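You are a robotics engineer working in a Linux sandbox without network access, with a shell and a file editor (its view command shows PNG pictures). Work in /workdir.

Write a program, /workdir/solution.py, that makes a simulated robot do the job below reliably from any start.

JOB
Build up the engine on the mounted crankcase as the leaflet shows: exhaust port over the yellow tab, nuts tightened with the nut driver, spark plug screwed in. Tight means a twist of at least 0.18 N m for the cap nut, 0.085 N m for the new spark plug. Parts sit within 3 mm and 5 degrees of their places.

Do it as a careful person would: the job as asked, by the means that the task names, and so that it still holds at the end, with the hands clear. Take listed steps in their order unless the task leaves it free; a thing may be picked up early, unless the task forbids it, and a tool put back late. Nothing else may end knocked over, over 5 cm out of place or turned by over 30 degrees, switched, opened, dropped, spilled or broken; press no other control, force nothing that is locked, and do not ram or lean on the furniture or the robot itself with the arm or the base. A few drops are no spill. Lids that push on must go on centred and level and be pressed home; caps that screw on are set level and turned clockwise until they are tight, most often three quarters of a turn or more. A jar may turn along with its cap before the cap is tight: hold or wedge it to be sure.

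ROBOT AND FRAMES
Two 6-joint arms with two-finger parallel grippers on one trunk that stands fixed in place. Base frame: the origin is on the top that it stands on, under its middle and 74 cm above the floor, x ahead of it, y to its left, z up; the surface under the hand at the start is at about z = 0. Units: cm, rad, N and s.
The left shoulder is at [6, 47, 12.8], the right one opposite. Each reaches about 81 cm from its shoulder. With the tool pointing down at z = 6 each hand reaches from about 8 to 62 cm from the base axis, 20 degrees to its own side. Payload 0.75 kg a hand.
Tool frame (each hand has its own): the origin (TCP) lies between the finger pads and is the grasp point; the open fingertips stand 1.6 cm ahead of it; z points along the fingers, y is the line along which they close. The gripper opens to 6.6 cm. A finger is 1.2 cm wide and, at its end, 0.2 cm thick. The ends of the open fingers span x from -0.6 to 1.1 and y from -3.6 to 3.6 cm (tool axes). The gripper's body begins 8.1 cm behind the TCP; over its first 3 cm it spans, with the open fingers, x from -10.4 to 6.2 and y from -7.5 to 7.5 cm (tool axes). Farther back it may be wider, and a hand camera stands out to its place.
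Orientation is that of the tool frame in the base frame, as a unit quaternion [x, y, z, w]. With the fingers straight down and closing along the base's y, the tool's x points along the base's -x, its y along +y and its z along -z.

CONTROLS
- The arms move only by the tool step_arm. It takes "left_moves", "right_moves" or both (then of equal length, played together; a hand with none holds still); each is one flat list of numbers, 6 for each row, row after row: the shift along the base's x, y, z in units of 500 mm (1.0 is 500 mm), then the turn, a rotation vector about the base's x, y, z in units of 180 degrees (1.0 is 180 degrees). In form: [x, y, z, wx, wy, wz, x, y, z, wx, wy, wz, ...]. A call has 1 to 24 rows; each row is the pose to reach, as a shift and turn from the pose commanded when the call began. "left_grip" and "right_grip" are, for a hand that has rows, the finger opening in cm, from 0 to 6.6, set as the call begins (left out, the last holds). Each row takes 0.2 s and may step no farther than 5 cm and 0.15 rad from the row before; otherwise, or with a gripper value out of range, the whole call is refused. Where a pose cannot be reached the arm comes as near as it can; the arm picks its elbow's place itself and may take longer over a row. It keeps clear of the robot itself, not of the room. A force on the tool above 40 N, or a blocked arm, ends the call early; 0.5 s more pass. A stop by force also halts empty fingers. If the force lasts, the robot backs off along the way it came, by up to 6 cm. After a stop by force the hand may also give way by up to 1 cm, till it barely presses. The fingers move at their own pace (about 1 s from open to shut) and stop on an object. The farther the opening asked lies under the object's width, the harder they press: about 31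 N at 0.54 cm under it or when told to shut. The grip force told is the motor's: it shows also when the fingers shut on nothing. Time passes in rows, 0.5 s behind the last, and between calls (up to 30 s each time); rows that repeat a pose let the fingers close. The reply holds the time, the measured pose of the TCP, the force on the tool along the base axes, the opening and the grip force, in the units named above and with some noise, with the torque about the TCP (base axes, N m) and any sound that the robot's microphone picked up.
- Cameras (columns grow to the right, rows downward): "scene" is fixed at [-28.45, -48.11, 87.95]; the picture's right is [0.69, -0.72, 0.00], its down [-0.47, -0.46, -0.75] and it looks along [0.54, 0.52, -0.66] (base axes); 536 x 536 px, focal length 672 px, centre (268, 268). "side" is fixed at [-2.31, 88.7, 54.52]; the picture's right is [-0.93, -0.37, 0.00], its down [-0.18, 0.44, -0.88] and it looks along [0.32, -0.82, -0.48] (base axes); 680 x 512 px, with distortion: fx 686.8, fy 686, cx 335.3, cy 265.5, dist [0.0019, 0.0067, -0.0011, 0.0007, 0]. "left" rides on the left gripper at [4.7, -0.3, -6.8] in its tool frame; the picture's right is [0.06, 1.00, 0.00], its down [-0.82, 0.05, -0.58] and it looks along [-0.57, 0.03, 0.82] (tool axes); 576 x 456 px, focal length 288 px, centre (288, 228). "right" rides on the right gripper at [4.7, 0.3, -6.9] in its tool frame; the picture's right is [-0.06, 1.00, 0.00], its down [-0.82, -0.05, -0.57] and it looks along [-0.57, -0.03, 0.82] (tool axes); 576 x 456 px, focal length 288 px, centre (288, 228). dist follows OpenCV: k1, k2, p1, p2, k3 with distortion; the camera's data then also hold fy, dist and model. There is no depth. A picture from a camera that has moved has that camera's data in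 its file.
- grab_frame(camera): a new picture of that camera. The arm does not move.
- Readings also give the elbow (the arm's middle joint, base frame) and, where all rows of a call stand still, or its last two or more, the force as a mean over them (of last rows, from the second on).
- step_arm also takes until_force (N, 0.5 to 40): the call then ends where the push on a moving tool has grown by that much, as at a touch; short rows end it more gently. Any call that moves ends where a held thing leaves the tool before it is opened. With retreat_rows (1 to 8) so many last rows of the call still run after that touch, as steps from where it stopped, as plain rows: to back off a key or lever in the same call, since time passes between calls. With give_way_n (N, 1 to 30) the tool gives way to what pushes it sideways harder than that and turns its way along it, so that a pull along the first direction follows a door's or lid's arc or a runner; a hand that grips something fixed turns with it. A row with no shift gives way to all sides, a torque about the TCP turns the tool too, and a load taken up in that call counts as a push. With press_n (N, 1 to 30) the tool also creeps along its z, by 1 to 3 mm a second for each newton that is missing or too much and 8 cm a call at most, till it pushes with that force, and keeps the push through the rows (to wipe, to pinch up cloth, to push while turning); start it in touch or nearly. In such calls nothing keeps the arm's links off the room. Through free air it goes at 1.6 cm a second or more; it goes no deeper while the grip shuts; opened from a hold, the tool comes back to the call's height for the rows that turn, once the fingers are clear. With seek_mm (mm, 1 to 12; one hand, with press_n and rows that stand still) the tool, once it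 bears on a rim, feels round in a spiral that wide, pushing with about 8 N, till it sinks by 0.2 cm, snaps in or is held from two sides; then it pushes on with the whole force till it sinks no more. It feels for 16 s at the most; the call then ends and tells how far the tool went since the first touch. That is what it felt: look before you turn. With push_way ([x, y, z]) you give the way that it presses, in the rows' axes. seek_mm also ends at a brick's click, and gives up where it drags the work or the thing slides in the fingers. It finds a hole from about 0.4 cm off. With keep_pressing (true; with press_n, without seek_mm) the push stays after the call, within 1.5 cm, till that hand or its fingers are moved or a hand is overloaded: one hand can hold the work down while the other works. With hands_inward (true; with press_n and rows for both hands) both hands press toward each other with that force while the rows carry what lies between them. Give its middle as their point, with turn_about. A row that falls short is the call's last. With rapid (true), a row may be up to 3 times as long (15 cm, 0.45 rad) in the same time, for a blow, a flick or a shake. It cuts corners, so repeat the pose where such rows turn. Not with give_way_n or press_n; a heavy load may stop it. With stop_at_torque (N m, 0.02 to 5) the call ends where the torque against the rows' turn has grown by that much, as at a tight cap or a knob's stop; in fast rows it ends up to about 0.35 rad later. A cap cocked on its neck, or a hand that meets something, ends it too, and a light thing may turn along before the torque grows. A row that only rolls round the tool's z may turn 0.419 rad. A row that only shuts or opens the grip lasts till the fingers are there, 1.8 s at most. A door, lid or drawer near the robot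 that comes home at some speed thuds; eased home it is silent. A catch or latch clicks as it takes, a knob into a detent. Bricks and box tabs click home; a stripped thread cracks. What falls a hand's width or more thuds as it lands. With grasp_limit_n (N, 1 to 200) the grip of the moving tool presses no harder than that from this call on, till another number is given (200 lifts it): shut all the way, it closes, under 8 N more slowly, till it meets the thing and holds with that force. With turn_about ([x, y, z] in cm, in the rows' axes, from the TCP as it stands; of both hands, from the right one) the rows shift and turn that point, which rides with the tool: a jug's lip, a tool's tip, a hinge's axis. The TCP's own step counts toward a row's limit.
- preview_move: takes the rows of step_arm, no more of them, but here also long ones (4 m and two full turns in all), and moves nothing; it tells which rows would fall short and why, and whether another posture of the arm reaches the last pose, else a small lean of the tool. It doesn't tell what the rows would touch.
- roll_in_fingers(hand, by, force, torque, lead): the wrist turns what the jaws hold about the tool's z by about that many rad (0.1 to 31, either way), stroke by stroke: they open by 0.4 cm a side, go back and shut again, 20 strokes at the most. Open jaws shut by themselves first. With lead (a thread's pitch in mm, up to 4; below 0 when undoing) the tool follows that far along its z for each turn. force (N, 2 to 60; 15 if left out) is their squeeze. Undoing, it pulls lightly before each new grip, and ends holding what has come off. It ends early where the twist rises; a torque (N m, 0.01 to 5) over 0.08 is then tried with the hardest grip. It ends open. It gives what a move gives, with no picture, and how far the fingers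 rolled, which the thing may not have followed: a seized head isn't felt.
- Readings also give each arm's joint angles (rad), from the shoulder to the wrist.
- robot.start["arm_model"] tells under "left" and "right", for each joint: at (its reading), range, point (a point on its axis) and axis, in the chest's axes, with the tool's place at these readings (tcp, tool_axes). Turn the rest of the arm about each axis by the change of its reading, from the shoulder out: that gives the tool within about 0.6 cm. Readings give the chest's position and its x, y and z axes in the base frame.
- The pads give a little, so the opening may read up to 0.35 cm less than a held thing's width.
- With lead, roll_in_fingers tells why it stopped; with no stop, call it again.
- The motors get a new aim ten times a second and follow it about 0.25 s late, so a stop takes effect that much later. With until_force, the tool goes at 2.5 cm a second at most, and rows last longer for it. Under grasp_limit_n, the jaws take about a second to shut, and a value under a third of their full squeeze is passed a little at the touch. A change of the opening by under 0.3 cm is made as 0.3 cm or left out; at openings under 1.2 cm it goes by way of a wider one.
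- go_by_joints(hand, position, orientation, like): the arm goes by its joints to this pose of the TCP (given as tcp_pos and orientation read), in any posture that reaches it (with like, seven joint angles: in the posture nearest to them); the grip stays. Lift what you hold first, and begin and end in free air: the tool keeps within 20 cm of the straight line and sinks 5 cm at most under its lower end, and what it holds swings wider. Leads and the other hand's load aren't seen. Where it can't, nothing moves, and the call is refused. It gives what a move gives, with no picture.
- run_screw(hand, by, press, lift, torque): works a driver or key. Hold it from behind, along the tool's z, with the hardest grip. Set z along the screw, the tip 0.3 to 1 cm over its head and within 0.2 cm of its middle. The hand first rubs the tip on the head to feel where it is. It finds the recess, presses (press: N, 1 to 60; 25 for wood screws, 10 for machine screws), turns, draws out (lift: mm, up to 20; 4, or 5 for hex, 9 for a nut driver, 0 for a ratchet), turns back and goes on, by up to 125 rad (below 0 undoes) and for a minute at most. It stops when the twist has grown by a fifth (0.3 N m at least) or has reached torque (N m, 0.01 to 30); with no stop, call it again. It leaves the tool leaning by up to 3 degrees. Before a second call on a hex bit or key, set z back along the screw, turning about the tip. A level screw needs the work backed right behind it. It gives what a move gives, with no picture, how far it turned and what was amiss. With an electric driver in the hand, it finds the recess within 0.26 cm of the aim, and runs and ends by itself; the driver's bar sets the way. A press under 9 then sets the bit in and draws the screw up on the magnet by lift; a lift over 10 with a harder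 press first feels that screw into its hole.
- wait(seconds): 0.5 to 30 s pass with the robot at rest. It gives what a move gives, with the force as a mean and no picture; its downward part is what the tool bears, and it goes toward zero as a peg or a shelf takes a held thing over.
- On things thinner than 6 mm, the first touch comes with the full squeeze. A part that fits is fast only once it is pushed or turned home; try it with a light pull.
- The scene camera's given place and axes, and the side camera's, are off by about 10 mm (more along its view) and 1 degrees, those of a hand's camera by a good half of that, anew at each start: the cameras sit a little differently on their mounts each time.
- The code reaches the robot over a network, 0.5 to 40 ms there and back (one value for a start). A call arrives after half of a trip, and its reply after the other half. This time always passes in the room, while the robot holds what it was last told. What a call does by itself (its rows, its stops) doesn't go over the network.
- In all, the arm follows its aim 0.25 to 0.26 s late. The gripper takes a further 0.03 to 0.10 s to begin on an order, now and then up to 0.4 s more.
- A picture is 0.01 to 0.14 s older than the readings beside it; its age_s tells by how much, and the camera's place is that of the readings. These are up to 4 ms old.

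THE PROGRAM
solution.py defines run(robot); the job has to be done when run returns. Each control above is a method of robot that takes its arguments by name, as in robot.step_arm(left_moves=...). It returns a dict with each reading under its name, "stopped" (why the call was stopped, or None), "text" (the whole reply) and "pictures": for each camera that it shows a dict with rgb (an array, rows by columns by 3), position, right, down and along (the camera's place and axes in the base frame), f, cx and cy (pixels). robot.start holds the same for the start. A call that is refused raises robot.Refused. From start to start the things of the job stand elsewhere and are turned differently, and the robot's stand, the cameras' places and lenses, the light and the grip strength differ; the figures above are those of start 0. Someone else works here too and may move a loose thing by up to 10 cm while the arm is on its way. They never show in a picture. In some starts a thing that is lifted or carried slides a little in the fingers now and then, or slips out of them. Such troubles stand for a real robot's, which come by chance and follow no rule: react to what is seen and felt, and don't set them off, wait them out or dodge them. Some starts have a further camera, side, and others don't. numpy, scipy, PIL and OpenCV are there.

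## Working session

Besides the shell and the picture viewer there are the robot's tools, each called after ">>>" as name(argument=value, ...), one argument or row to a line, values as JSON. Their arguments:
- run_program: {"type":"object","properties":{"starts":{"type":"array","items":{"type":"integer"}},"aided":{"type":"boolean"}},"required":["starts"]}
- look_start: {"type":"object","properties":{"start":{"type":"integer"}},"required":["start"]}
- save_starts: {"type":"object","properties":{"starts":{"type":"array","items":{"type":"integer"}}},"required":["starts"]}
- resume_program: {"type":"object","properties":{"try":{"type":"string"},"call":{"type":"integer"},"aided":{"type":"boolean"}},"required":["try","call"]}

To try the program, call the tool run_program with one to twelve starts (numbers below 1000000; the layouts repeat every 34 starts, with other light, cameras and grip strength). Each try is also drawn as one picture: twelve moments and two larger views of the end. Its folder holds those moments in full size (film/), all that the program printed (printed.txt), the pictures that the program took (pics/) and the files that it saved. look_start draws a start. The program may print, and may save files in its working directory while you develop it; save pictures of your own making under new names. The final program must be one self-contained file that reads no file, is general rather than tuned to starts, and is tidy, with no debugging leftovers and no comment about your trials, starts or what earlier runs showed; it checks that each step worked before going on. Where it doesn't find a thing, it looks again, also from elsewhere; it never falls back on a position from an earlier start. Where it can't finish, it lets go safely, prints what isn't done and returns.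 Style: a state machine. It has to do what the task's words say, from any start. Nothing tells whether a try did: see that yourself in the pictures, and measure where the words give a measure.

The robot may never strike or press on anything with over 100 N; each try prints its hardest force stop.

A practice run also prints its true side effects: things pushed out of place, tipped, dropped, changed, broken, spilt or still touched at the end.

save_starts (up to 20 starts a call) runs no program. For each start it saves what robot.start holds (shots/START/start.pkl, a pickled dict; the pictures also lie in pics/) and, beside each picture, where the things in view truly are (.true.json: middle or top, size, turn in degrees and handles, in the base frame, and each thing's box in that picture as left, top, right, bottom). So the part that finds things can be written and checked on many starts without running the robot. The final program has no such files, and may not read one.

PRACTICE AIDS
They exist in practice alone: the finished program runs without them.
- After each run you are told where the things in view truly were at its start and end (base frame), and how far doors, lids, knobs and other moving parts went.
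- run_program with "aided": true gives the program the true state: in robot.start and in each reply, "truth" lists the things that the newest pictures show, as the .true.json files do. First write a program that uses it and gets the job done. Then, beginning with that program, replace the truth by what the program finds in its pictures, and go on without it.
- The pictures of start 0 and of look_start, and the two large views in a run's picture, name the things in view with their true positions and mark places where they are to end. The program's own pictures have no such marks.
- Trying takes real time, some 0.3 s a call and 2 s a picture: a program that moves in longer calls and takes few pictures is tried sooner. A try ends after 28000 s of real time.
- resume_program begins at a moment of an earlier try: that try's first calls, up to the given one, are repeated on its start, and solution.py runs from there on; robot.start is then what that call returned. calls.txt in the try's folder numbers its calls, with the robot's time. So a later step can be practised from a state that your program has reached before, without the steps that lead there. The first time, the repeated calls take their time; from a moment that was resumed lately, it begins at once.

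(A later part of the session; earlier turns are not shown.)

```bash
cd /workdir && cat src/k_cell.py
```

```text
# ----------------------------------------------------------------------------- moving about and looking

# Poses of the left hand that together show its half of the table: x, y, z, yaw, pitch and lean.
SURVEY = [(37, 44, 30, 90, -5, 0), (29, 17, 30, 80, 25, 0), (17, 22, 30, 40, 25, 0), (28, 33, 30, -30, -5, -15),
          (30, 36, 30, -90, 25, 15), (16, 13, 30, 160, -5, 0), (38, 16, 30, 180, 25, 15), (35, 25, 30, 180, 25, 0)]
ANY_PITCH, ANY_TURN = (15, 0, 28, -12, -25), (0, 20, -20, 45, -45, 90, -90, 135, -135, 180)


class Hold:
    """A thing in a hand: its pose in the tool's frame, and the tool's axes that were level and upright when it was taken."""

    def __init__(self, arm, thing):
        self.arm, self.thing, self.width, self.origin = arm, thing, arm.width, thing.pose
        self.pose = arm.tool.inv() @ thing.pose
        self.pose.p[1] -= self.pose(thing.centre)[1]
        up = unit(arm.tool.R[2] * (1, 0, 1))
        self.axes, self.pads = np.c_[np.cross(Y, up), Y, up], self.pose(thing.grip.height * Z)

    @property
    def grasp(self):
        return Grasp(self.pose.inv(), self.width, 0)

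    @property
    def where(self):
        return self.arm.tool @ self.pose

    def tool_for(self, seat, height):
        """The hand's pose that has the thing at a height over a seat."""
        return seat.raised(height) @ self.pose.inv()

    def guesses(self, lost):
        """Poses that the thing may have slid or swung to in the fingers; if it is lost, it may have slid all the way."""
        thing, pose, (along, _, up) = self.thing, self.pose, self.axes.T
        guesses = [pose.moved(shift * along) for shift in (0.2, -0.2)] + [pose @ upright(0 * Z, SIXTH / 2)] * (thing.turns == 6)
        if not thing.small:
            room = 2 * thing.centre[2] - pose.local(self.pads)[2]
            guesses += [pose.moved(-drop * up) for drop in np.arange(-1.2, room if lost else min(room, 1.3), 0.3)]
        angles = np.outer(np.arange(8, 41 if thing.small else 65, 8), (DEG, -DEG)).ravel()
        return guesses + [Pose(self.pads, turn(angle * Y)) @ Pose(-self.pads) @ pose for angle in angles]

    def measure(self, view, enough):
        """Fits the thing's pose to a view of this hand's camera. Unless enough of its outline is found, it may have slid far."""
        thing = self.thing
        trace("   held at", self.pose.p) if not setattr(self, "before", self.pose) and False else None

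        def fit_from(guess, reaches=(6, 4, 2.5, 2) if thing.small else (16, 12, 8, 6, 4, 2.5, 2)):
            return fit_outline([view], thing.shape, view.tool @ guess, thing.grip.play, reaches, view.tool.R @ self.axes)

        for _ in range(3):
            near = max(fit_from(self.pose, (4, 2.5, 2)), fit_from(self.pose), key=lambda fit: fit.merit)
            guesses = self.guesses(near.share < 0.45) if thing.small or near.share < enough else []
            far = max(map(fit_from, guesses), key=lambda fit: fit.merit, default=near)
            best = far if far.merit > (1.15 if thing.small else 1.06) * near.merit else near
            if best.share > 0.3:
                self.pose = view.tool.inv() @ best.pose
            if best is near or thing.small or not 0.3 < best.share < 0.6:
                break
        trace("in hand", self.before.to(self.pose)[:3], self.before.to(self.pose)[3:] / DEG, best.share, best.count, self.arm.width)
        return best


class Lookout:
    """Moves the hands among the things, and finds the things with the hands' cameras."""

    def __init__(self, robot):
        self.arms = [Arm(robot, "left"), Arm(robot, "right")]
        self.scene, self.hold = Scene(), None
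        self.views, self.finger_views = [], []
        self.engine_error = {}

    def other(self, arm):
        return self.arms[arm.side == "left"]

    def park(self, arm):
        goal = Pose((30, -50 * arm.sign, 32), pointing_down(0))
        if norm(arm.tool.p - goal.p) > 5:
            self.travel(arm, goal)

    def travel(self, arm, goal, grip=None):
        """Takes a hand, with what it holds, to a pose on a clear way."""
        if goal.p[1] * arm.sign > -32:
            self.park(self.other(arm))
        carried = [self.hold.thing] if self.hold else []
        load = self.hold.pose(self.hold.thing.points) if self.hold and self.hold.arm is arm else None
        room = Room(self.scene.bulk(*carried) + arm_boxes(self.other(arm)))
        for margin in (2.5, 1.8, 1.2, 0.8, 0.5):
            way = route(arm, room, goal, max(arm.width, grip or 0), load, margin)
            if way:
                trace("   route", margin, len(way)) if margin < 2.5 else None
                for q in way:
                    arm.swing(arm.tool_at(q), grip, margin / 2.5)
                return
        raise Trouble("the %s arm has no clear way" % arm.side)

    def sweep(self, shift=0.0):
        """Views of the whole table from high above, by one hand after the other."""
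        views = []
        for arm in self.arms:
            self.park(arm)
        for arm in self.arms:
            mirror = -arm.sign
            for k, (x, y, z, yaw, pitch, lean) in enumerate(SURVEY):
                tilt = pointing_down(mirror * (yaw + 4 * shift) * DEG, pitch * DEG, mirror * lean * DEG)
                arm.swing(Pose((x, mirror * (y + shift), z), tilt), OPEN)
                views.append(arm.look())
                if k == 0 and len(self.finger_views) < 2:
                    arm.set_grip(2.0)
                    self.finger_views.append(arm.look())
                    arm.set_grip(OPEN)
            arm.swing(Pose((30, 50 * mirror, 32), pointing_down(0)))
        return views

    def viewpoint(self, arm, point, yaw, distance, pitches=ANY_PITCH, turns=ANY_TURN):
        """A clear pose from which the arm's camera sees the point, with the hand as near to the yaw as may be."""
        room = Room(self.scene.bulk())
        for farther, aside, pitch in itertools.product((0, 4, 9), turns, pitches):
            R, eye = pointing_down(yaw + aside * DEG, pitch * DEG), arm.camera_on_tool()
            tool = Pose(point - R @ eye((distance + farther) * unit(vec(0, -0.3, 1))), R)
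            sight = np.linspace(point, tool(eye.p), 24)
            inside = room.distance(sight) < 0
            if strain(arm, tool) < 0.5 and room.clearance(arm, tool, OPEN) > 1.5 and not inside[np.argmin(inside):].any():
                return tool
        return None

    def look_at(self, point, distance, asides=(0,), yaw=None, **options):
        """Views of a point by the nearer hand, turned aside from a yaw or from the way that it reaches out."""
        for arm in sorted(self.arms, key=lambda arm: norm(arm.shoulder - point)):
            ahead, views = np.arctan2(*(point - arm.shoulder)[1::-1]) if yaw is None else yaw, []
            for aside in asides:
                tool = self.viewpoint(arm, point, ahead + aside * DEG, distance, **options)
                if tool is not None:
                    self.travel(arm, tool, OPEN)
                    views.append(arm.look())
            if views:
                return views
        return []

    def survey(self):
        """Calibrates the arms and finds the things."""
        for arm in self.arms:
            arm.anchor()
        self.views += self.sweep(len(self.views) / 8)
        calibrate(self.arms, self.views, self.finger_views)
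        self.scene.find_all(self.views)

    def measure_crankcase(self):
        """Takes close views of the studs from all round, and notes how each arm is off there."""
        crankcase, close = self.scene.crankcase, []
        point = crankcase.pose((0, 0, 14.5))
        for arm in self.arms:
            outward = np.arctan2(*(point - arm.shoulder)[1::-1])
            for aside, pitches in ((0, (-10, -25)), (60, (10, -10, -25)), (120, (25, 35)), (-60, (-10, -25)), (-120, (25, 35))):
                tool = self.viewpoint(arm, point, outward + aside * DEG, 15, pitches, np.sign(aside) * vec(0, -15, -30))
                if tool is not None:
                    self.travel(arm, tool, OPEN)
                    close.append(arm.look())
        calibrate(self.arms, self.views + close, self.finger_views)
        fit = fit_outline(close, crankcase.shape, crankcase.pose, vec(1, 1, 0.1, 0.002, 0.002, 0.1), (10, 8, 6, 4, 3, 2))
        trace("crank", fit.pose.p, fit.pose.yaw / DEG, fit.share, len(close))
        if fit.share < 0.35:
            raise Trouble("the studs are not to be seen")
        crankcase.pose = fit.pose
        for arm in self.arms:
            own = [view for view in close if view.arm is arm] or close
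            seen = fit_outline(own, crankcase.shape, fit.pose, vec(0.2, 0.2, 0.2, 0.003, 0.003, 0.02), (3, 2, 2)).pose
            self.engine_error[arm.side] = seen @ fit.pose.inv()
            trace("crank", arm.side, fit.pose.to(seen)[:3])

    def confirm(self, thing, views, shift=0.3, rise=0.05, tilt=0.01, least=None):
        """Refits a thing near its known pose. Returns whether the views show it there."""
        guesses = [thing.pose] + [thing.pose.moved(0.7 * shift * way) for way in (X, Y, -X, -Y)]
        reaches = (5, 3, 2) if thing.small else (10, 7, 4, 2.5, 2)
        fit = max((fit_outline(views, thing.shape, guess, vec(shift, shift, rise, tilt, tilt, 0.1), reaches) for guess in guesses),
                  key=lambda fit: fit.merit)
        tint = self.scene.tint(thing, fit.pose, views)
        trace("confirm", thing.name, fit.share, fit.count, "tint", tint, thing.pose.to(fit.pose)[:3], thing.pose.to(fit.pose)[3:] / DEG)
        if fit.share < (least or thing.least) or fit.count < 15 or (thing in self.scene.gaskets and tint < 0.35):
            return False
        thing.pose = fit.pose
        return True

    def inspect(self, thing, disturbed):
        """Looks closely at where a thing should be, and measures how it lies. Returns whether it is there."""
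        point = thing.pose(thing.centre)
        if not thing.small:
            views = self.look_at(point, 11 + thing.radius, (0, 90) if disturbed else (0,),
                                 pitches=(-25, -15, -35) if thing is self.scene.driver else ANY_PITCH)
            if views and disturbed:
                thing.pose = self.scene.leaning(thing, views)
            return bool(views) and self.confirm(thing, views, 0.6, 0.1) and (thing is not self.scene.barrel or self.find_port(views))
        if any(norm((point - place)[:2]) < 0.5 for place in self.scene.dismissed):
            return False
        views = self.look_at(point, 12, (0, 90))
        if not views or point[2] > DECK:
            return bool(views) and self.confirm(thing, views, 0.2, 0.3)
        fit = self.scene.locate(thing, Chart(views, point[:2] - thing.radius - 1.2, point[:2] + thing.radius + 1.2, 0.05), 2)
        if fit is None or fit.trust < 0.3:
            return False
        for nut in self.scene.nuts:
            if nut.pose is not None and norm(nut.pose(nut.centre) - fit.pose(thing.centre)) < 1:
                nut.pose = None
        thing.pose = fit.pose
        return thing is self.scene.plug or self.tell_ends(thing, views)

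    def find_port(self, views):
        """Finds the side of the barrel that has the exhaust port, by seeing it there or by not seeing it elsewhere."""
        barrel, unseen = self.scene.barrel, []
        for pose in [barrel.pose @ spin for spin in seats_round(0 * Z, 4)]:
            if self.scene.port_shows(pose, views) is None:
                views = views + self.look_at(pose((-4.3, 0, 3.2)), 14, yaw=pose.yaw, pitches=(-15, -5, -25), turns=(0, 20, -20, 40, -40))
            shows = self.scene.port_shows(pose, views)
            if shows:
                barrel.pose = pose
                return True
            unseen += [pose] * (shows is None)
        barrel.pose = unseen[0] if unseen else barrel.pose
        return bool(unseen)

    def tell_ends(self, nut, views):
        """Finds out at which end a cap nut is open."""
        axis = nut.pose.R[:, 2]
        if abs(axis[2]) < 0.7:
            for way in (axis, -axis):
                views = views + self.look_at(nut.pose(nut.centre), 12, yaw=np.arctan2(way[1], way[0]),
                                             pitches=(-20, -10, -30), turns=(0, 20, -20, 35, -35))
        nut.pose = right_way_round(nut, views)
        return self.confirm(nut, views, 0.15)

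    def search(self, thing):
        """Looks for a thing round its last place, then all over the table."""
        for near in ([] if thing.pose is None else [thing.pose(thing.centre) * (1, 1, 0)]) + [None]:
            if near is None:
                chart = Chart(self.sweep(3.0), *TABLE, 0.14)
            else:
                chart = Chart(self.look_at(near, 24, (0, 100, -100)), near[:2] - 15, near[:2] + 15, 0.12)
            for pose in self.scene.candidates(thing, chart) if chart.views else []:
                thing.pose = pose
                if self.inspect(thing, disturbed=True):
                    return
                self.scene.dismissed.append(pose(thing.centre))
            thing.pose = None
        self.scene.dismissed = []
        raise Trouble("the %s is nowhere to be seen" % thing.name)
```

```bash
cd /workdir && cat src/l_hands.py
```

```text
# ----------------------------------------------------------------------------- handling things

STUD_END = Shape(turned((0.345, NUT_SEAT - STUD_TOP), (0.335, 0)), gap=0.08)
SIXTH, MOST_TURNS, WRIST_FRICTION, TOUCH = np.pi / 3, 9, 0.1, 0.35


class Strokes:
    """A hand at the plug, or at the driver that stands on a nut. Angles count clockwise from where strokes begin."""

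    def __init__(self, arm, first, span, grasp, thing):
        self.arm, self.first, self.span, self.grasp = arm, first, span, grasp
        self.opening, self.origin = thing.opening(grasp), first @ grasp.tool.inv()
        self.pace = 0.4 if first.R[2, 2] < -0.99 else 0.22

    def hand(self, angle):
        return about(self.origin.p, -angle) @ self.first

    def angle_of(self, pose):
        return wrap(self.origin.yaw - pose.yaw - self.span / 2) + self.span / 2

    @property
    def held(self):
        return self.arm.tool @ self.grasp.tool.inv()

    @property
    def angle(self):
        return self.angle_of(self.held)

    def turn_to(self, angle, pace, **options):
        return self.arm.twist(self.hand(self.angle), self.origin.p, angle - self.angle, pace, **options)

    def go_to(self, angle):
        """Opens the fingers and takes them round the thing."""
        if self.turn_to(angle, self.pace, grip=self.opening, wait=2):
            raise Trouble("the %s hand was stopped between two strokes" % self.arm.side)

    def stroke(self, torque):
        """Turns the thing with a light grip. Returns whether the torque has ended the stroke."""
        stopped = self.turn_to(self.span, self.pace, grip=0, wait=3, grasp_limit_n=12, stop_at_torque=torque)
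        trace("stroke", self.angle / DEG, self.hand(self.angle).to(self.arm.tool)[:3], self.arm.width, self.arm.torque, self.arm.force)
        if abs(self.arm.width - self.grasp.width) > 0.5:
            raise Trouble("the fingers lost what they were turning")
        return bool(stopped)

    def tighten(self, torque):
        """Grips anew and hard, and turns by small steps. Returns whether the torque has been reached."""
        arm, begin = self.arm, self.angle
        begin -= SIXTH * (begin > max(self.span - 30 * DEG, SIXTH))
        arm.set_grip(self.opening)
        arm.anchor()
        self.turn_to(begin, 0.14)
        arm.lower(self.hand(begin), TIP, 0.08)
        arm.set_grip(0, 200)
        for angle in begin + np.arange(2, 31, 2) * DEG:
            if arm.follow([arm.joints_for(self.hand(angle))], rest=1):
                raise Trouble("the %s hand was stopped as it tightened" % arm.side)
            trace("tighten", (angle - begin) / DEG, "lag", (angle - self.angle) / DEG, "M", arm.torque, arm.width, arm.force)
            if arm.torque > torque:
                arm.glide(self.hand(self.angle - 1.5 * DEG))
                return True
        return False


class Hands(Lookout):
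    """Takes things, puts them in their places, and screws them home."""

    def __init__(self, robot):
        super().__init__(robot)
        self.around, self.tried = None, []

    def planner(self, thing):
        return Planner(self.scene, self.arms, thing, self.tried, 0.0 if self.hold else 0.13)

    # taking and letting go

    def hover_over(self, arm, thing, tool, opening):
        """Brings the open hand over a thing, and measures the thing from there."""
        self.travel(arm, over(arm, tool, self.scene.rise_over(thing, tool) + HOVER), opening)
        if not self.confirm(thing, [arm.look()], tilt=0.02, least=0.3 if thing.small and thing.pose.p[2] < DECK else None):
            raise Trouble("the %s is not where it was" % thing.name)

    def reach_round(self, arm, thing, tool, opening):
        """Lowers the open fingers round a thing."""
        self.around = arm, thing, opening
        rise = self.scene.rise_over(thing, tool)
        heights = [rise + HOVER, rise + 0.5] + [rise / 2] * int(1.4 < rise < 5) + [0]
        for start, end in zip(heights, heights[1:]):
            *via, pose = shaft(arm, tool, start, end)
            arm.lower(pose, TIP, thing.grip.slack / 6 if end else 0.12, via)

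    def let_go(self):
        """Opens the fingers that are round a thing, and raises them."""
        (arm, thing, opening), self.around, self.hold = self.around, None, None
        tool = arm.tool
        arm.set_grip(opening, 200)
        rise = self.scene.rise_over(thing, tool) + HOVER
        if rise > 0:
            *via, pose = shaft(arm, tool, 0, rise, 0.8)
            arm.lift(pose, 1.2, via)

    def take(self, thing, arm, grasp):
        """Grips a thing and lifts it. Returns False if it is a nut that holds on its stud."""
        self.tried.append(thing.pose @ grasp.tool)
        self.hover_over(arm, thing, thing.pose @ grasp.tool, thing.opening(grasp))
        tool = thing.pose @ grasp.tool
        self.reach_round(arm, thing, tool, thing.opening(grasp))
        if thing in self.scene.gaskets and grasp.tool(TIP)[2] > -0.3:
            arm.feel_down(tool.raised(-TOUCH))
        arm.set_grip(0, thing.grip.squeeze)
        trace("gripped", arm.width, grasp.width, arm.tool.to(tool)[:3], arm.force)
        if thing.small and arm.width < 0.3:
            self.scene.dismissed.append(thing.pose(thing.centre))
        if not thing.grip.widths[0] - 0.4 < arm.width < grasp.width + 0.15:
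            raise Trouble("the fingers did not close on the %s as they should" % thing.name)
        self.hold = Hold(arm, thing)
        if thing in self.scene.nuts and thing.pose.p[2] > NUT_SEAT and self.resists_pull():
            self.let_go()
            return False
        self.lift_out(LEAST_LIFT)
        return True

    def lift_out(self, least=0.0):
        """Lifts the held thing straight up till it is free."""
        hold = self.hold
        for attempt in range(4):
            height = max(self.scene.lift_for(hold.thing, hold.where), 0 if attempt else least)
            if attempt and height < 0.7:
                return
            if height > 0.2:
                hold.arm.lift(hold.arm.tool.raised(height), 0.7)
            self.check_hold()

    def still_holds(self):
        return self.hold is not None and self.hold.arm.width > self.hold.thing.grip.widths[0] - 0.45

    def check_hold(self, hidden=None):
        """Measures how the held thing lies in the fingers, leaving out hidden points. Returns the view, with that thing masked."""
        hold, thing = self.hold, self.hold.thing
        if not self.still_holds():
            raise Trouble("the %s slipped out of the fingers" % thing.name)
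        view = hold.arm.look()
        if hidden is not None:
            view.paint(view.free, hidden, 0)
        hold.measure(view, 0.8 if hidden is None else 0.35)
        view.paint(view.free, (view.tool @ hold.pose)(thing.points), 0)
        return view

    # putting

    def put(self, place):
        """Carries the held thing to a place, sets it in and lets go. Returns the arm."""
        hold, arm, thing = self.hold, self.hold.arm, self.hold.thing
        for attempt in range(4):
            planned, view = self.carry(place)
            seat = self.sight(place, planned, view)
            for height in (1.0, 0.45):
                self.poise(seat, place.depth + height, 0.05 if place.depth else 0.2)
            if place.entry(self, place, seat, attempt) if place.entry else self.slide_home(place, seat):
                thing.pose = upright(planned.p, hold.where.yaw) if place.entry and thing.turns == 6 else planned
                trace("released", seat.to(hold.where)[:3])
                self.let_go()
                return arm
            arm.lift(hold.tool_for(seat, place.depth + HOVER), 0.5)
        raise Trouble("the %s does not go into its place" % thing.name)

    def carry(self, place):
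        """Brings the held thing over a seat of the place. Returns that seat, and a view from there."""
        hold, planner, height = self.hold, self.planner(self.hold.thing), place.depth + HOVER
        for _ in range(3):
            cost, seat = planner.best_seat(hold.arm, hold.grasp, place)
            if cost == np.inf:
                break
            trace("carry", cost)
            self.travel(hold.arm, hold.tool_for(seat, height))
            view = self.check_hold()
            if planner.putting(hold.arm, hold.grasp, place, seat) < cost + 2 and norm(seat.raised(height).to(hold.where)[:3]) < 1.5:
                return seat, view
        raise Trouble("the %s can't be put in its place as it is held" % hold.thing.name)

    def sight(self, place, seat, view):
        """Where a seat is for the hand that took the view."""
        scene = self.scene
        if place.base is None:
            return seat
        if place.base is scene.stand:
            before = scene.stand.pose
            if not self.confirm(scene.stand, [view], 0.5):
                self.travel(view.arm, over(view.arm, view.arm.tool, 9))
                scene.follow_supports(Chart([view, self.check_hold()], before.p[:2] - 15, before.p[:2] + 15, 0.12))
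                raise Trouble("the driver's stand is not where it was")
            return scene.stand.pose @ before.inv() @ seat
        error = self.engine_error[view.arm.side]
        if seat.p[2] > NUT_SEAT - 0.3:
            fit = fit_outline([view], scene.head.shape, error @ scene.head.pose, vec(0.15, 0.15, 0.1, 0.003, 0.003, 0.02))
            trace("head", (error @ scene.head.pose).to(fit.pose)[:3], (error @ scene.head.pose).to(fit.pose)[5] / DEG, fit.share, fit.count)
            if fit.share > 0.35 and fit.count > 40:
                error = fit.pose @ scene.head.pose.inv()
        seat = error @ seat
        if self.hold.thing in scene.nuts:
            end = upright(seat.p + (STUD_TOP - place.poses[0].p[2]) * Z)
            fit = fit_outline([view], STUD_END, end, vec(0.06, 0.06, 0.01, 0, 0, 0), (3, 2, 2))
            trace("stud", end.to(fit.pose)[:3], fit.share, fit.count)
            seat = seat.moved(end.to(fit.pose)[:3] * (fit.share > 0.5))
        if place.base in scene.nuts:
            fit = fit_outline([view], place.base.shape, seat, vec(0.1, 0.1, 0.03, 0, 0, 0.05), (4, 3, 2, 2))
            trace("nut", seat.to(fit.pose)[:3], seat.to(fit.pose)[5] / DEG, fit.share, fit.count)
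            seat = seat.moved(seat.to(fit.pose)[:3] * (1, 1, 0) * (fit.share > 0.4))
        return seat

    def poise(self, seat, height, within=0.05):
        """Brings the held thing down to a height over its seat, and centres it."""
        self.hold.arm.lower(self.hold.tool_for(seat, height), self.hold.pose.p, within)

    def probe(self, seat, height, step=0.3, **options):
        """Pushes the held thing down toward a height over its seat. Returns by how much it stays higher."""
        hold = self.hold
        hold.arm.feel_down(hold.tool_for(seat, height), step, **options)
        trace("probe", seat.to(hold.where)[:3], "asked", height, hold.arm.force)
        return hold.where.p[2] - seat.p[2] - height

    def slip_on(self, place, seat, attempt):
        """Sets the held thing on the studs, or into a wide hole; after two misses the hand feels round for the way in."""
        hold = self.hold
        if self.probe(seat, place.depth - 0.65) > 0.4 and attempt > 1:
            hold.arm.press(7, seek_mm=4)
            seat = seat.moved(seat.to(hold.where)[:3] * (1, 1, 0))
        if not hold.thing.small:
            self.check_hold()
        return hold.where.p[2] < seat.p[2] + place.depth - 0.3 and self.slide_home(place, seat, firmly=not hold.thing.small)

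    def start_thread(self, place, seat, attempt):
        """Presses a nut lightly on its stud and turns it till it catches."""
        arm = self.hold.arm
        tool = self.hold.tool_for(seat, self.probe(seat, -0.1) - 0.48)
        if arm.glide(tool, 0.3) or arm.twist(tool, seat.p, place.twist, 0.1, rest=1):
            arm.anchor()
        trace("entered", seat.to(self.hold.where)[:3], arm.force)
        return self.resists_pull()

    def resists_pull(self):
        """Tries with a light pull whether a thread has caught."""
        arm, low = self.hold.arm, self.hold.arm.tool
        for height, force in ((0.4, 13), (0.8, 11)):
            stopped = arm.glide(low.raised(height), 0.4, rest=1)
            trace("pulled", height, arm.tool.p[2] - low.p[2], arm.force, arm.width)
            if stopped or arm.force[2] < -force:
                break
            if arm.tool.p[2] - low.p[2] > 0.25:
                return False
        arm.anchor()
        return True

    def rub_in(self, seat, height, radius, twist):
        """Presses the held driver on a rim and rubs it round in a spiral, twisting to and fro, so that it drops in."""
        hold, path = self.hold, []
        self.probe(seat, height)
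        for share in np.arange(1, 21) / 20:
            aside = radius * (0.25 + 0.75 * share) * min(1, (1 - share) / 0.15) * turn(4.4 * np.pi * share * Z) @ X
            path.append(hold.arm.joints_for(hold.tool_for(seat.moved(aside, twist * np.sin(8 * np.pi * share) * Z), height)))
        if hold.arm.follow(path, rest=1, rapid=True):
            hold.arm.anchor()

    def engage(self, place, seat, attempt):
        """Works the driver's socket over a nut."""
        self.rub_in(seat, 0.77, 0.22 + 0.06 * attempt, (9 + 6 * attempt) * DEG)
        return self.probe(seat, 0.3) < 0.55 and self.probe(seat, 0.0) < 0.6 and self.stands_in(seat)

    def drop_in(self, place, seat, attempt):
        """Works the driver into the hole of its stand. Its tip is least well known along the pads, so later tries aim aside."""
        along = unit(np.cross(self.hold.arm.tool.R[:, 1], Z))
        if attempt:
            seat = seat.moved(0.25 * (-1) ** attempt * along)
            self.poise(seat, place.depth + 0.45)
        self.rub_in(seat, place.depth - 0.2, 0.4, 9 * DEG)
        hole = seat(np.r_[ring(1.2, -0.2), ring(1.2, place.depth)])
        return self.probe(seat, place.depth - 0.7) < 0.35 and self.slide_home(place, seat) and self.stands_in(seat, hole)

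    def stands_in(self, seat, hidden=None):
        """Looks whether the held driver has really got down to its seat, and has not turned in the fingers."""
        self.check_hold(hidden)
        miss = seat.to(self.hold.where)
        trace("stands in", miss[:3], miss[3:] / DEG)
        return norm(miss[:2]) < 0.6 and miss[2] < 0.4 and self.hold.where.tilt < 7 * DEG

    def slide_home(self, place, seat, firmly=False):
        """Guides the held thing down to its seat, if firmly then with a push where it sticks. Returns whether it got there."""
        hold, thin = self.hold, self.hold.thing in self.scene.gaskets
        last = max(seat.p[2] - hold.tool_for(seat, 0)(finger_points(0))[:, 2].min(), 0) if thin else -0.15
        for height in [*np.arange(place.depth - 1.8, last + 0.5, -1.3), last]:
            short = self.probe(seat, height, 0.5)
            if short > 0.3:
                short = self.probe(seat, height, 0.5, insist=True)
            if short > 0.45 and firmly:
                hold.arm.press(8, seek_mm=3)
                short = hold.where.p[2] - seat.p[2] - height
            if short > 0.5:
                return False
            hold.arm.settle(hold.tool_for(seat, height), hold.pose.p, 0.1 if thin else 0.25, tries=2)
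        return True

    # screwing

    def screw(self, thing, seat, torque):
        """Turns the plug, or the driver that stands on a nut, down to its seat and tight. Returns the arm."""
        arm, first, span, grasp = self.planner(thing).strokes(seat)
        strokes = Strokes(arm, Pose(self.engine_error[arm.side](seat.p) - seat.p) @ first, span, grasp, thing)
        rise = self.scene.rise_over(thing, first) + HOVER
        gate = min(np.linspace(0, span, 13), key=lambda angle: 0.1 * angle + max(
            strain(arm, pose) + 3 * pose.R[2, 2] for pose in shaft(arm, strokes.hand(angle), 0, rise, 2.5)))
        self.hover_over(arm, thing, strokes.hand(gate), strokes.opening)
        trace("standing", (thing.pose.p - strokes.origin.p), thing.pose.tilt / DEG, arm.side, span / DEG, np.arccos(-first.R[2, 2]) / DEG)
        self.reach_round(arm, thing, strokes.hand(gate), strokes.opening)
        flats, turned_by = strokes.angle_of(thing.pose), 0.0
        while turned_by < MOST_TURNS * 2 * np.pi:
            begin = wrap(flats - 26 * DEG, SIXTH) + 26 * DEG
            strokes.go_to(begin)
            tight = strokes.stroke(0.6 * torque) and strokes.tighten(1.25 * torque + WRIST_FRICTION)
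            flats, turned_by = strokes.angle, turned_by + strokes.angle - begin
            if tight:
                trace("tight after", turned_by / DEG)
                thing.pose = upright(seat.p, strokes.held.yaw)
                strokes.go_to(gate)
                self.let_go()
                return arm
        raise Trouble("the %s does not get tight" % thing.name)
```

```bash
cd /workdir && cat src/m_job.py src/f_things.py
```

```text
# ----------------------------------------------------------------------------- the job

# A step puts a thing in a place. With a torque it is then screwed down, by so much travel, till it is that tight.
Step = collections.namedtuple("Step", "words thing place torque travel", defaults=(0.0, 0.0))
NUT_TORQUE, NUT_START = 0.18, STUD_TOP - 0.2
PLUG_TORQUE, PLUG_START, PLUG_TRAVEL = 0.085, 0.7, 0.5
TRIES = 7


def leaflet_steps(scene):
    steps = []
    for part, height, count in ((scene.gaskets[0], DECK, 4), (scene.barrel, BARREL_SEAT, 1),
                                (scene.gaskets[1], HEAD_SEAT - GASKET, 4), (scene.head, HEAD_SEAT, 4)):
        place = Place(scene.crankcase, seats_round(height * Z, count), STUD_TOP - height, Hands.slip_on)
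        steps.append(Step("fit the " + part.name, part, place))
    for nut, stud in zip(scene.nuts, STUDS):
        place = Place(scene.crankcase, seats_round(np.r_[stud, NUT_START], 24), 0.25, Hands.start_thread, 45 * DEG)
        steps.append(Step("start " + nut.name, nut, place))
    for nut in scene.nuts:
        place = Place(nut, seats_round(0 * Z, 6), NUT, Hands.engage)
        steps.append(Step("tighten " + nut.name, scene.driver, place, NUT_TORQUE, NUT_START - NUT_SEAT))
    place = Place(scene.stand, seats_round(STAND_FLOOR * Z, 6), STAND_TOP - STAND_FLOOR, Hands.drop_in)
    steps.append(Step("put the driver back", scene.driver, place))
    place = Place(scene.head, seats_round((HEAD - PLUG_START) * Z, 24), PLUG_START, Hands.slip_on)
    return steps + [Step("screw in the spark plug", scene.plug, place, PLUG_TORQUE, PLUG_TRAVEL)]


class Job:
    """The state machine: each state is a method that returns the next state."""

    def __init__(self, robot):
        self.hands, self.refused = Hands(robot), robot.Refused
        self.scene = self.hands.scene
        self.steps, self.left_out = leaflet_steps(self.scene), []
        self.target, self.failures, self.tested = None, 0, False

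    @property
    def step(self):
        return self.steps[0]

    def run(self, state):
        while state:
            trace("==", state.__name__, self.steps and self.step.words)
            try:
                state = state()
            except (Trouble, self.refused) as trouble:
                print("Trouble: %s." % trouble)
                trace("TROUBLE", trouble)
                self.failures += 1
                state = self.recover if self.failures < TRIES + 3 else self.report if state == self.abandon else self.abandon

    def survey(self):
        self.hands.survey()
        self.hands.measure_crankcase()
        return self.find

    def find(self):
        thing = self.step.thing
        return self.decide if thing.pose is not None and self.hands.inspect(thing, self.failures > 0) else self.search

    def search(self):
        self.hands.search(self.step.thing)
        return self.decide

    def decide(self):
        """The thing has just been seen: is it in its place, and has its thread been tested?"""
        thing, place = self.step.thing, self.step.place
        seat = min(place.seats(), key=lambda seat: norm(seat.to(thing.pose)[3:]))
        miss, square = seat.to(thing.pose), thing.turns == 4
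        trace("off seat", miss[:3], miss[3:] / DEG)
        if norm(miss[:2]) > 0.6 or not -0.6 - self.step.travel < miss[2] < (0.45 if square else 0.65) \
                or thing.pose.tilt > 7 * DEG or (square and abs(miss[5]) > 8 * DEG):
            return self.take
        if (self.step.torque or place.twist) and not self.tested:
            return self.screw if self.step.torque else self.take
        thing.pose = upright(seat.p - self.step.travel * Z, seat.yaw if square else thing.pose.yaw)
        if place.base in self.scene.nuts:
            place.base.pose = thing.pose
        return self.advance

    def advance(self):
        done = self.steps.pop(0)
        print("Done: %s." % done.words)
        self.failures, self.tested, self.hands.tried, self.scene.dismissed = 0, False, [], []
        if not self.steps:
            return self.finish
        return self.decide if self.step.thing is done.thing else self.find

    def take(self):
        thing, place = self.step.thing, self.step.place
        planner, lift = self.hands.planner(thing), max(self.scene.lift_for(thing, thing.pose), LEAST_LIFT)
        plan, self.target = planner.transfer(thing.pose, place, lift), place
        if plan is None:
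            self.failures += 1
            plan = planner.relay(thing.pose, place, lift) if self.failures < TRIES else None
            self.target = Place(None, [plan.seat]) if plan else place
            plan = plan or planner.transfer(thing.pose, place, lift, limit=2 * FORCED)
        if plan is None:
            raise Trouble("no hand can take the %s as it lies" % thing.name)
        trace("plan", plan.arm.side, plan.cost, plan.grasp.width, plan.grasp.cost, "tilts", *(np.arccos(-(p @ plan.grasp.tool).R[2, 2]) / DEG for p in (thing.pose, plan.seat)), self.target is place)
        if self.hands.take(thing, plan.arm, plan.grasp):
            return self.put
        self.tested = True
        return self.check(plan.arm)

    def put(self):
        arm = self.hands.put(self.target)
        self.tested = self.target.twist > 0
        if self.failures >= TRIES and self.target is not self.step.place:
            return self.give_up
        return self.check(arm) if self.target is self.step.place else self.find

    def check(self, arm):
        """A look by the hand that has just let go. The barrel needs more, since its port doesn't show from above."""
        thing = self.step.thing
        seen = thing is not self.scene.barrel and self.hands.confirm(thing, [arm.look()], 0.2, 0.3, 0.03)
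        return self.decide if seen else self.find

    def screw(self):
        step = self.step
        arm = self.hands.screw(step.thing, step.place.seats()[0].raised(-step.travel), step.torque)
        self.tested = True
        return self.check(arm)

    def recover(self):
        """Gets the hands into a known state, and chooses how to go on."""
        hands, hold = self.hands, self.hands.hold
        for arm in hands.arms:
            arm.anchor()
        if hands.still_holds():
            hands.lift_out()
            fits = hands.planner(hold.thing).best_seat(hold.arm, hold.grasp, self.target)[0] < np.inf
            return self.put if fits and self.failures < TRIES and self.failures % 2 else self.set_down
        if hold:
            near = min([hold.origin, *self.target.seats()], key=lambda pose: norm(pose.to(hold.where)))
            hold.thing.pose = near if norm(near.to(hold.where)[:2]) < 1.5 else upright(hold.where.p * (1, 1, 0), hold.where.yaw)
        if hands.around:
            hands.let_go()
        if self.failures >= TRIES or not self.steps:
            return self.give_up
        return self.find if hands.engine_error else self.survey

    def set_down(self):
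        """Puts the held thing down: a large one where it lay, else on the table, if need be as it hangs in the fingers."""
        hold, thing = self.hands.hold, self.hands.hold.thing
        planner, hanging = self.hands.planner(thing), Pose(R=pointing_down(0)) @ hold.pose
        hanging = hanging.raised(0.3 - min(hanging(thing.points)[:, 2].min(), -TIP_Z))
        choices = itertools.chain([] if thing.small or self.scene.rim(thing, hold.origin) else [[hold.origin]],
                                  *(planner.free_places(hold.where.p, rests) for rests in (thing.rests, [hanging])))
        for place in map(planner.stop_at, choices):
            if planner.best_seat(hold.arm, hold.grasp, place)[0] < np.inf:
                self.target = place
                return self.put
        raise Trouble("there is no place to set down the %s" % thing.name)

    def give_up(self):
        """Only a driver that won't go back into its stand does not end the job."""
        if not self.steps or self.step.place.base is not self.scene.stand:
            return self.finish
        self.left_out.append(self.steps.pop(0))
        self.failures = 0
        return self.find

    def abandon(self):
        """The last resort: what is still held goes straight down to whatever is below it, and is let go there."""
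        hands, hold = self.hands, self.hands.hold
        if hands.still_holds():
            room, load, tool = Room(self.scene.bulk(hold.thing)), hold.pose(hold.thing.points), hold.arm.tool
            while room.clearance(hold.arm, tool, hold.width, load) > 0.3:
                tool = tool.raised(-0.2)
            hold.arm.feel_down(tool, 0.6)
            hold.thing.pose = hold.where
        if hands.around:
            hands.let_go()
        return self.report

    def finish(self):
        for arm in self.hands.arms:
            self.hands.park(arm)
        return self.report

    def report(self):
        words = [step.words for step in self.left_out + self.steps]
        print("Not done: %s." % "; ".join(words) if words else "The engine is built.")


def run(robot):
    job = Job(robot)
    job.run(job.survey)


# ----------------------------------------------------------------------------- the things of the job
# Each thing's frame has its origin in the middle of its underside and z along its axis.

PLATE_TOP, DECK, PISTON_TOP, STUD_TOP = 0.8, 9.8, 12.5, 17.6
GASKET, BARREL, HEAD_PLATE, HEAD, NUT, PLUG, PLUG_THREAD, DRIVER = 0.15, 5.4, 1.22, 2.62, 1.45, 5.68, 1.09, 13.7
REST_TOP, STAND_FLOOR, STAND_TOP = 1.5, 1.6, 4.0
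BARREL_SEAT = DECK + GASKET
HEAD_SEAT = BARREL_SEAT + BARREL + GASKET
NUT_SEAT = HEAD_SEAT + HEAD_PLATE
STUDS = 2.15 * np.array([(-1, -1), (1, 1), (-1, 1), (1, -1)])
# Weights on the logarithms of red, green and blue that bring out a colour.
YELLOW, GREEN, BROWN, TEAL, BRIGHT = vec(1, 1, -2), vec(-1.5, 2, -0.5), vec(2, -1.2, -0.8), vec(-2, 1, 1), vec(0.3, 0.3, 0.3)

Box = collections.namedtuple("Box", "pose low high")
Grip = collections.namedtuple("Grip", "height depths widths slack squeeze play")
Grasp = collections.namedtuple("Grasp", "tool width cost")
# How far a thing may lie off in the fingers: along the pads, across them and upward, then turned about these.
LOOSE_PLAY, SNUG_PLAY = vec(0.3, 0.1, 0.2, 0.02, 0.1, 0.03), vec(0.2, 0.03, 0.03, 0.005, 0.03, 0.01)


def box(half_x, half_y, bottom, top, centre=(0, 0)):
    return Box(Pose((*centre, 0)), (-half_x, -half_y, bottom), (half_x, half_y, top))


def flange(half, z, bore):
    return [square(half, half, z, 0.6), ring(bore, z)] + [ring(0.435, z, centre=stud) for stud in STUDS]


def lying(radius, roll=0.0):
    """The resting pose of a thing on its side."""
    return Pose(radius * Z, turn(np.pi / 2 * X) @ turn(roll * Z))


def upside_down(height):
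    return Pose(height * Z, turn(np.pi * X))


class Thing:
    """Something on the table, and where it is.

    shape is its outline and boxes its bulk; the first box has a flat top if it is a support. turns is how often the
    outline repeats round the axis, rests are the ways it can lie, and tints are (point, colour) marks that tell it
    from its like or tell its sides apart. least is the share of its outline that a close view has to bear out.
    """

    def __init__(self, name, shape, boxes, turns=1, rests=(Pose(),), tints=(), grip=None, least=0.42):
        self.name, self.shape, self.boxes, self.turns = name, shape, boxes, turns
        self.rests, self.tints, self.grip, self.least = rests, tints, grip, least
        self.pose = None
        self.points = np.concatenate([pose(box_points(low, high)) for pose, low, high in boxes])
        self.centre = (self.points.min(0) + self.points.max(0)) / 2 * Z
        self.radius = norm(self.points - self.centre).max()
        self.small = bool(self.radius < 3.5)

    def bulk(self):
        return [] if self.pose is None else [Box(self.pose @ pose, low, high) for pose, low, high in self.boxes]

    def opening(self, grasp):
        return min(OPEN, grasp.width + self.grip.slack)

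    def grasps(self):
        """Tool poses in the thing's frame. The fingers close across its axis, or on a small thing's ends.

        Flats are best, corners next. A tall thing must not lean toward the camera, or it would hide its own tip.
        """
        height, depths, widths = self.grip[:3]
        count = self.turns * len(widths)
        for k, depth in itertools.product(range(count), depths):
            yaw, width, shallow = k * 2 * np.pi / count, widths[k % len(widths)], 2.7 * (depths[0] - depth)
            cost = shallow + 10 * (width - widths[0]) ** 2 + 3 * (widths[0] < width < max(widths))
            for pitch in range(-165, 1 if self.centre[2] > 5 else 181, 15):
                yield Grasp(hand_at(height * Z, yaw, pitch * DEG) @ Pose(depth * Z), width, cost)
            if self.centre[2] < 1 and self.small:
                for lean in (-np.pi / 2, np.pi / 2):
                    yield Grasp(hand_at(self.centre, yaw, 0, lean) @ Pose(depth * Z), 2 * self.centre[2], 1 + shallow)


def make_crankcase():
    """Its yellow tab is on the -x side."""
    body = [box(3.5, 2.4, 0, 8.2), box(4, 1.8, 2.2, 8.2), box(3, 3, 6, DECK), box(0.8, 1.5, 7.9, 9.1, (-3.8, 0)),
            box(1.6, 1.8, 2.8, 8, (0, -4.2)), box(2.6, 0.7, 3.5, 7.3, (0, -5.3)), box(0.9, 8.1, 4.5, 6.3),
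            box(4.1, 1.7, 2.9, 7.9, (0, 4.6)), box(3.1, 1.7, 1.3, 9.5, (0, 4.6))]
    shape = Shape([rod for stud in STUDS for rod in turned((0.345, DECK), (0.335, STUD_TOP), centre=stud)],
                  [square(3, 3, DECK, 0.6), ring(2.0, PISTON_TOP), square(5.75, 7, PLATE_TOP)],
                  [block(pose(low) + 0.2, pose(high) - 0.2) for pose, low, high in body]
                  + turned((1.95, DECK), (1.95, PISTON_TOP)), 0.28)
    boxes = [box(5.75, 7, 0, PLATE_TOP), *body, box(2, 2, DECK, PISTON_TOP), *(box(0.35, 0.35, DECK, STUD_TOP, at) for at in STUDS),
             *(box(0.55, 0.55, 0, 1.25, at) for at in itertools.product((-4.8, 4.8), (-6, 6)))]
    return Thing("crankcase", shape, boxes, 2, tints=[((-4.1, y, 9.05), YELLOW / 2) for y in (-1, 1)])


def make_board(name, half_x, half_y, top, marks=(), ribs=()):
    shape = Shape([block((-half_x, -half_y, 0), (half_x, half_y, top))], marks, gap=0.35)
    return Thing(name, shape, [box(half_x, half_y, 0, top), *ribs], 4 if half_x == half_y else 2,
                 tints=[((0, half_y - 0.6, top), BROWN)], least=0.7)


def make_gasket_rest():
    """Each gasket lies on a cross of ribs."""
    return make_board("gasket rest", 8.5, 4, 0.6, ribs=[Box(upright((x, 0, 0), yaw * DEG), (-3.1, -0.55, 0), (3.1, 0.55, REST_TOP))
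                                                        for x in (-4.8, 4.8) for yaw in (-45, 45)])


def make_leaflet():
    """A card that rises from the -y edge of its foot and leans back toward +y."""
    slope = Pose((0, -9.65, 0), turn(-33 * DEG * X))
    return Thing("leaflet", Shape(marks=[square(21, 9.65, 0.15)], gap=0.6), [Box(slope, (-21, 0, 0), (21, 11, 32))], 2,
                 tints=[((x, y, 0), sign * BRIGHT / 2) for x in (-19, 0, 19) for y, sign in ((-9, 1), (-11, -1))])


def make_gasket(name, bore, colour):
    tints = [((x, y, GASKET), colour / 4) for x, y in 2.55 * np.array([(1, 0), (0, 1), (-1, 0), (0, -1)])]
    return Thing(name, Shape(marks=flange(2.95, GASKET, bore), gap=0.2), [box(2.95, 2.95, 0, GASKET)], 4, tints=tints,
                 grip=Grip(GASKET / 2, (0.52, 0.25, 0.03, -0.1), (5.9,), 0.7, 14, LOOSE_PLAY))


def make_barrel():
    """Its exhaust port is on the -x side."""
    shape = Shape(marks=flange(3.0, BARREL, 2.04), mute=[block((-2.85, -2.85, 0), (2.85, 2.85, BARREL))], gap=0.2)
    return Thing("barrel", shape, [box(3, 3, 0, BARREL), box(0.6, 1.4, 0.5, 3, (-3.6, 0))], 4, least=0.65,
                 tints=[((-3.75, y, 2.6), BROWN / 2) for y in (-0.6, 0.6)], grip=Grip(4.1, (0.8,), (6.0,), 0.6, 200, LOOSE_PLAY))


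def make_head():
    fins = []
    for k, y in itertools.product(range(4), (-0.72, 0, 0.72)):
        low, high = block((1.0, y - 0.07, HEAD_PLATE - 0.1), (2.95, y + 0.07, HEAD - 0.05))
        high[high[:, 0] > 2, 2] -= 0.35
        fins.append([upright((0, 0, 0), k * np.pi / 2)(rim) for rim in (low, high)])
    shape = Shape([(square(3, 3, 0, 0.62), square(3, 3, HEAD_PLATE, 0.62))] + turned((1.3, HEAD_PLATE - 0.1), (1.3, HEAD)),
                  [ring(0.74, HEAD)] + flange(3, HEAD_PLATE, 1)[2:], fins, 0.2)
    boxes = [box(3, 3, 0, HEAD_PLATE), box(3, 0.8, 0, HEAD - 0.1), box(0.8, 3, 0, HEAD - 0.1), box(0.95, 0.95, 0, HEAD)]
    return Thing("head", shape, boxes, 4, grip=Grip(1.1, (0.5,), (6.0,), 0.6, 200, LOOSE_PLAY), least=0.55)


def make_nut(number):
    shape = Shape(turned((0.645, 0), (0.645, 1.15), corners=6) + turned((0.53, 1.15), (0.4, 1.42)), [ring(0.38, 0, 6)], gap=0.08)
    return Thing("cap nut %d" % number, shape, [box(0.7, 0.65, 0, NUT)], 6, (Pose(), lying(0.65), upside_down(NUT)),
                 grip=Grip(0.7, (0.3, 0.15, 0.0), (1.3, 1.45, 1.5, 1.45), 0.9, 200, SNUG_PLAY))


def make_plug():
    shape = Shape(turned((0.65, 0), (0.65, PLUG_THREAD)) + turned((0.93, PLUG_THREAD), (0.93, 1.3))
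                  + turned((0.95, 1.3), (0.95, 2.38), corners=6) + turned((0.64, 2.38), (0.55, 4.9))
                  + turned((0.27, 4.9), (0.27, PLUG)), gap=0.12)
    return Thing("spark plug", shape, [box(0.65, 0.65, 0, PLUG), box(1, 0.95, PLUG_THREAD, 2.38)], 6, (lying(0.95),),
                 [((0, 0, 3.5), BRIGHT), ((0, 0, 0.6), -BRIGHT)], Grip(1.9, (0.45, 0.25), (1.9, 2.2), 1.4, 200, SNUG_PLAY * 2))


def make_driver():
    shape = Shape(turned((0.97, 0), (0.97, 2), (0.39, 2.7), (0.39, 6))
                  + turned((0.87, 6), (1.295, 6.6), (1.295, 13.2), (1.045, DRIVER), corners=6), gap=0.2)
    return Thing("nut driver", shape, [box(0.9, 0.9, 0, 6), box(1.4, 1.3, 6, DRIVER)], 6, (lying(1.29), Pose()),
                 [((0, 0, z), TEAL / 2) for z in (8, 12)], Grip(8.0, (1.0,), (2.58, 2.98), 2.2, 200, LOOSE_PLAY))
```

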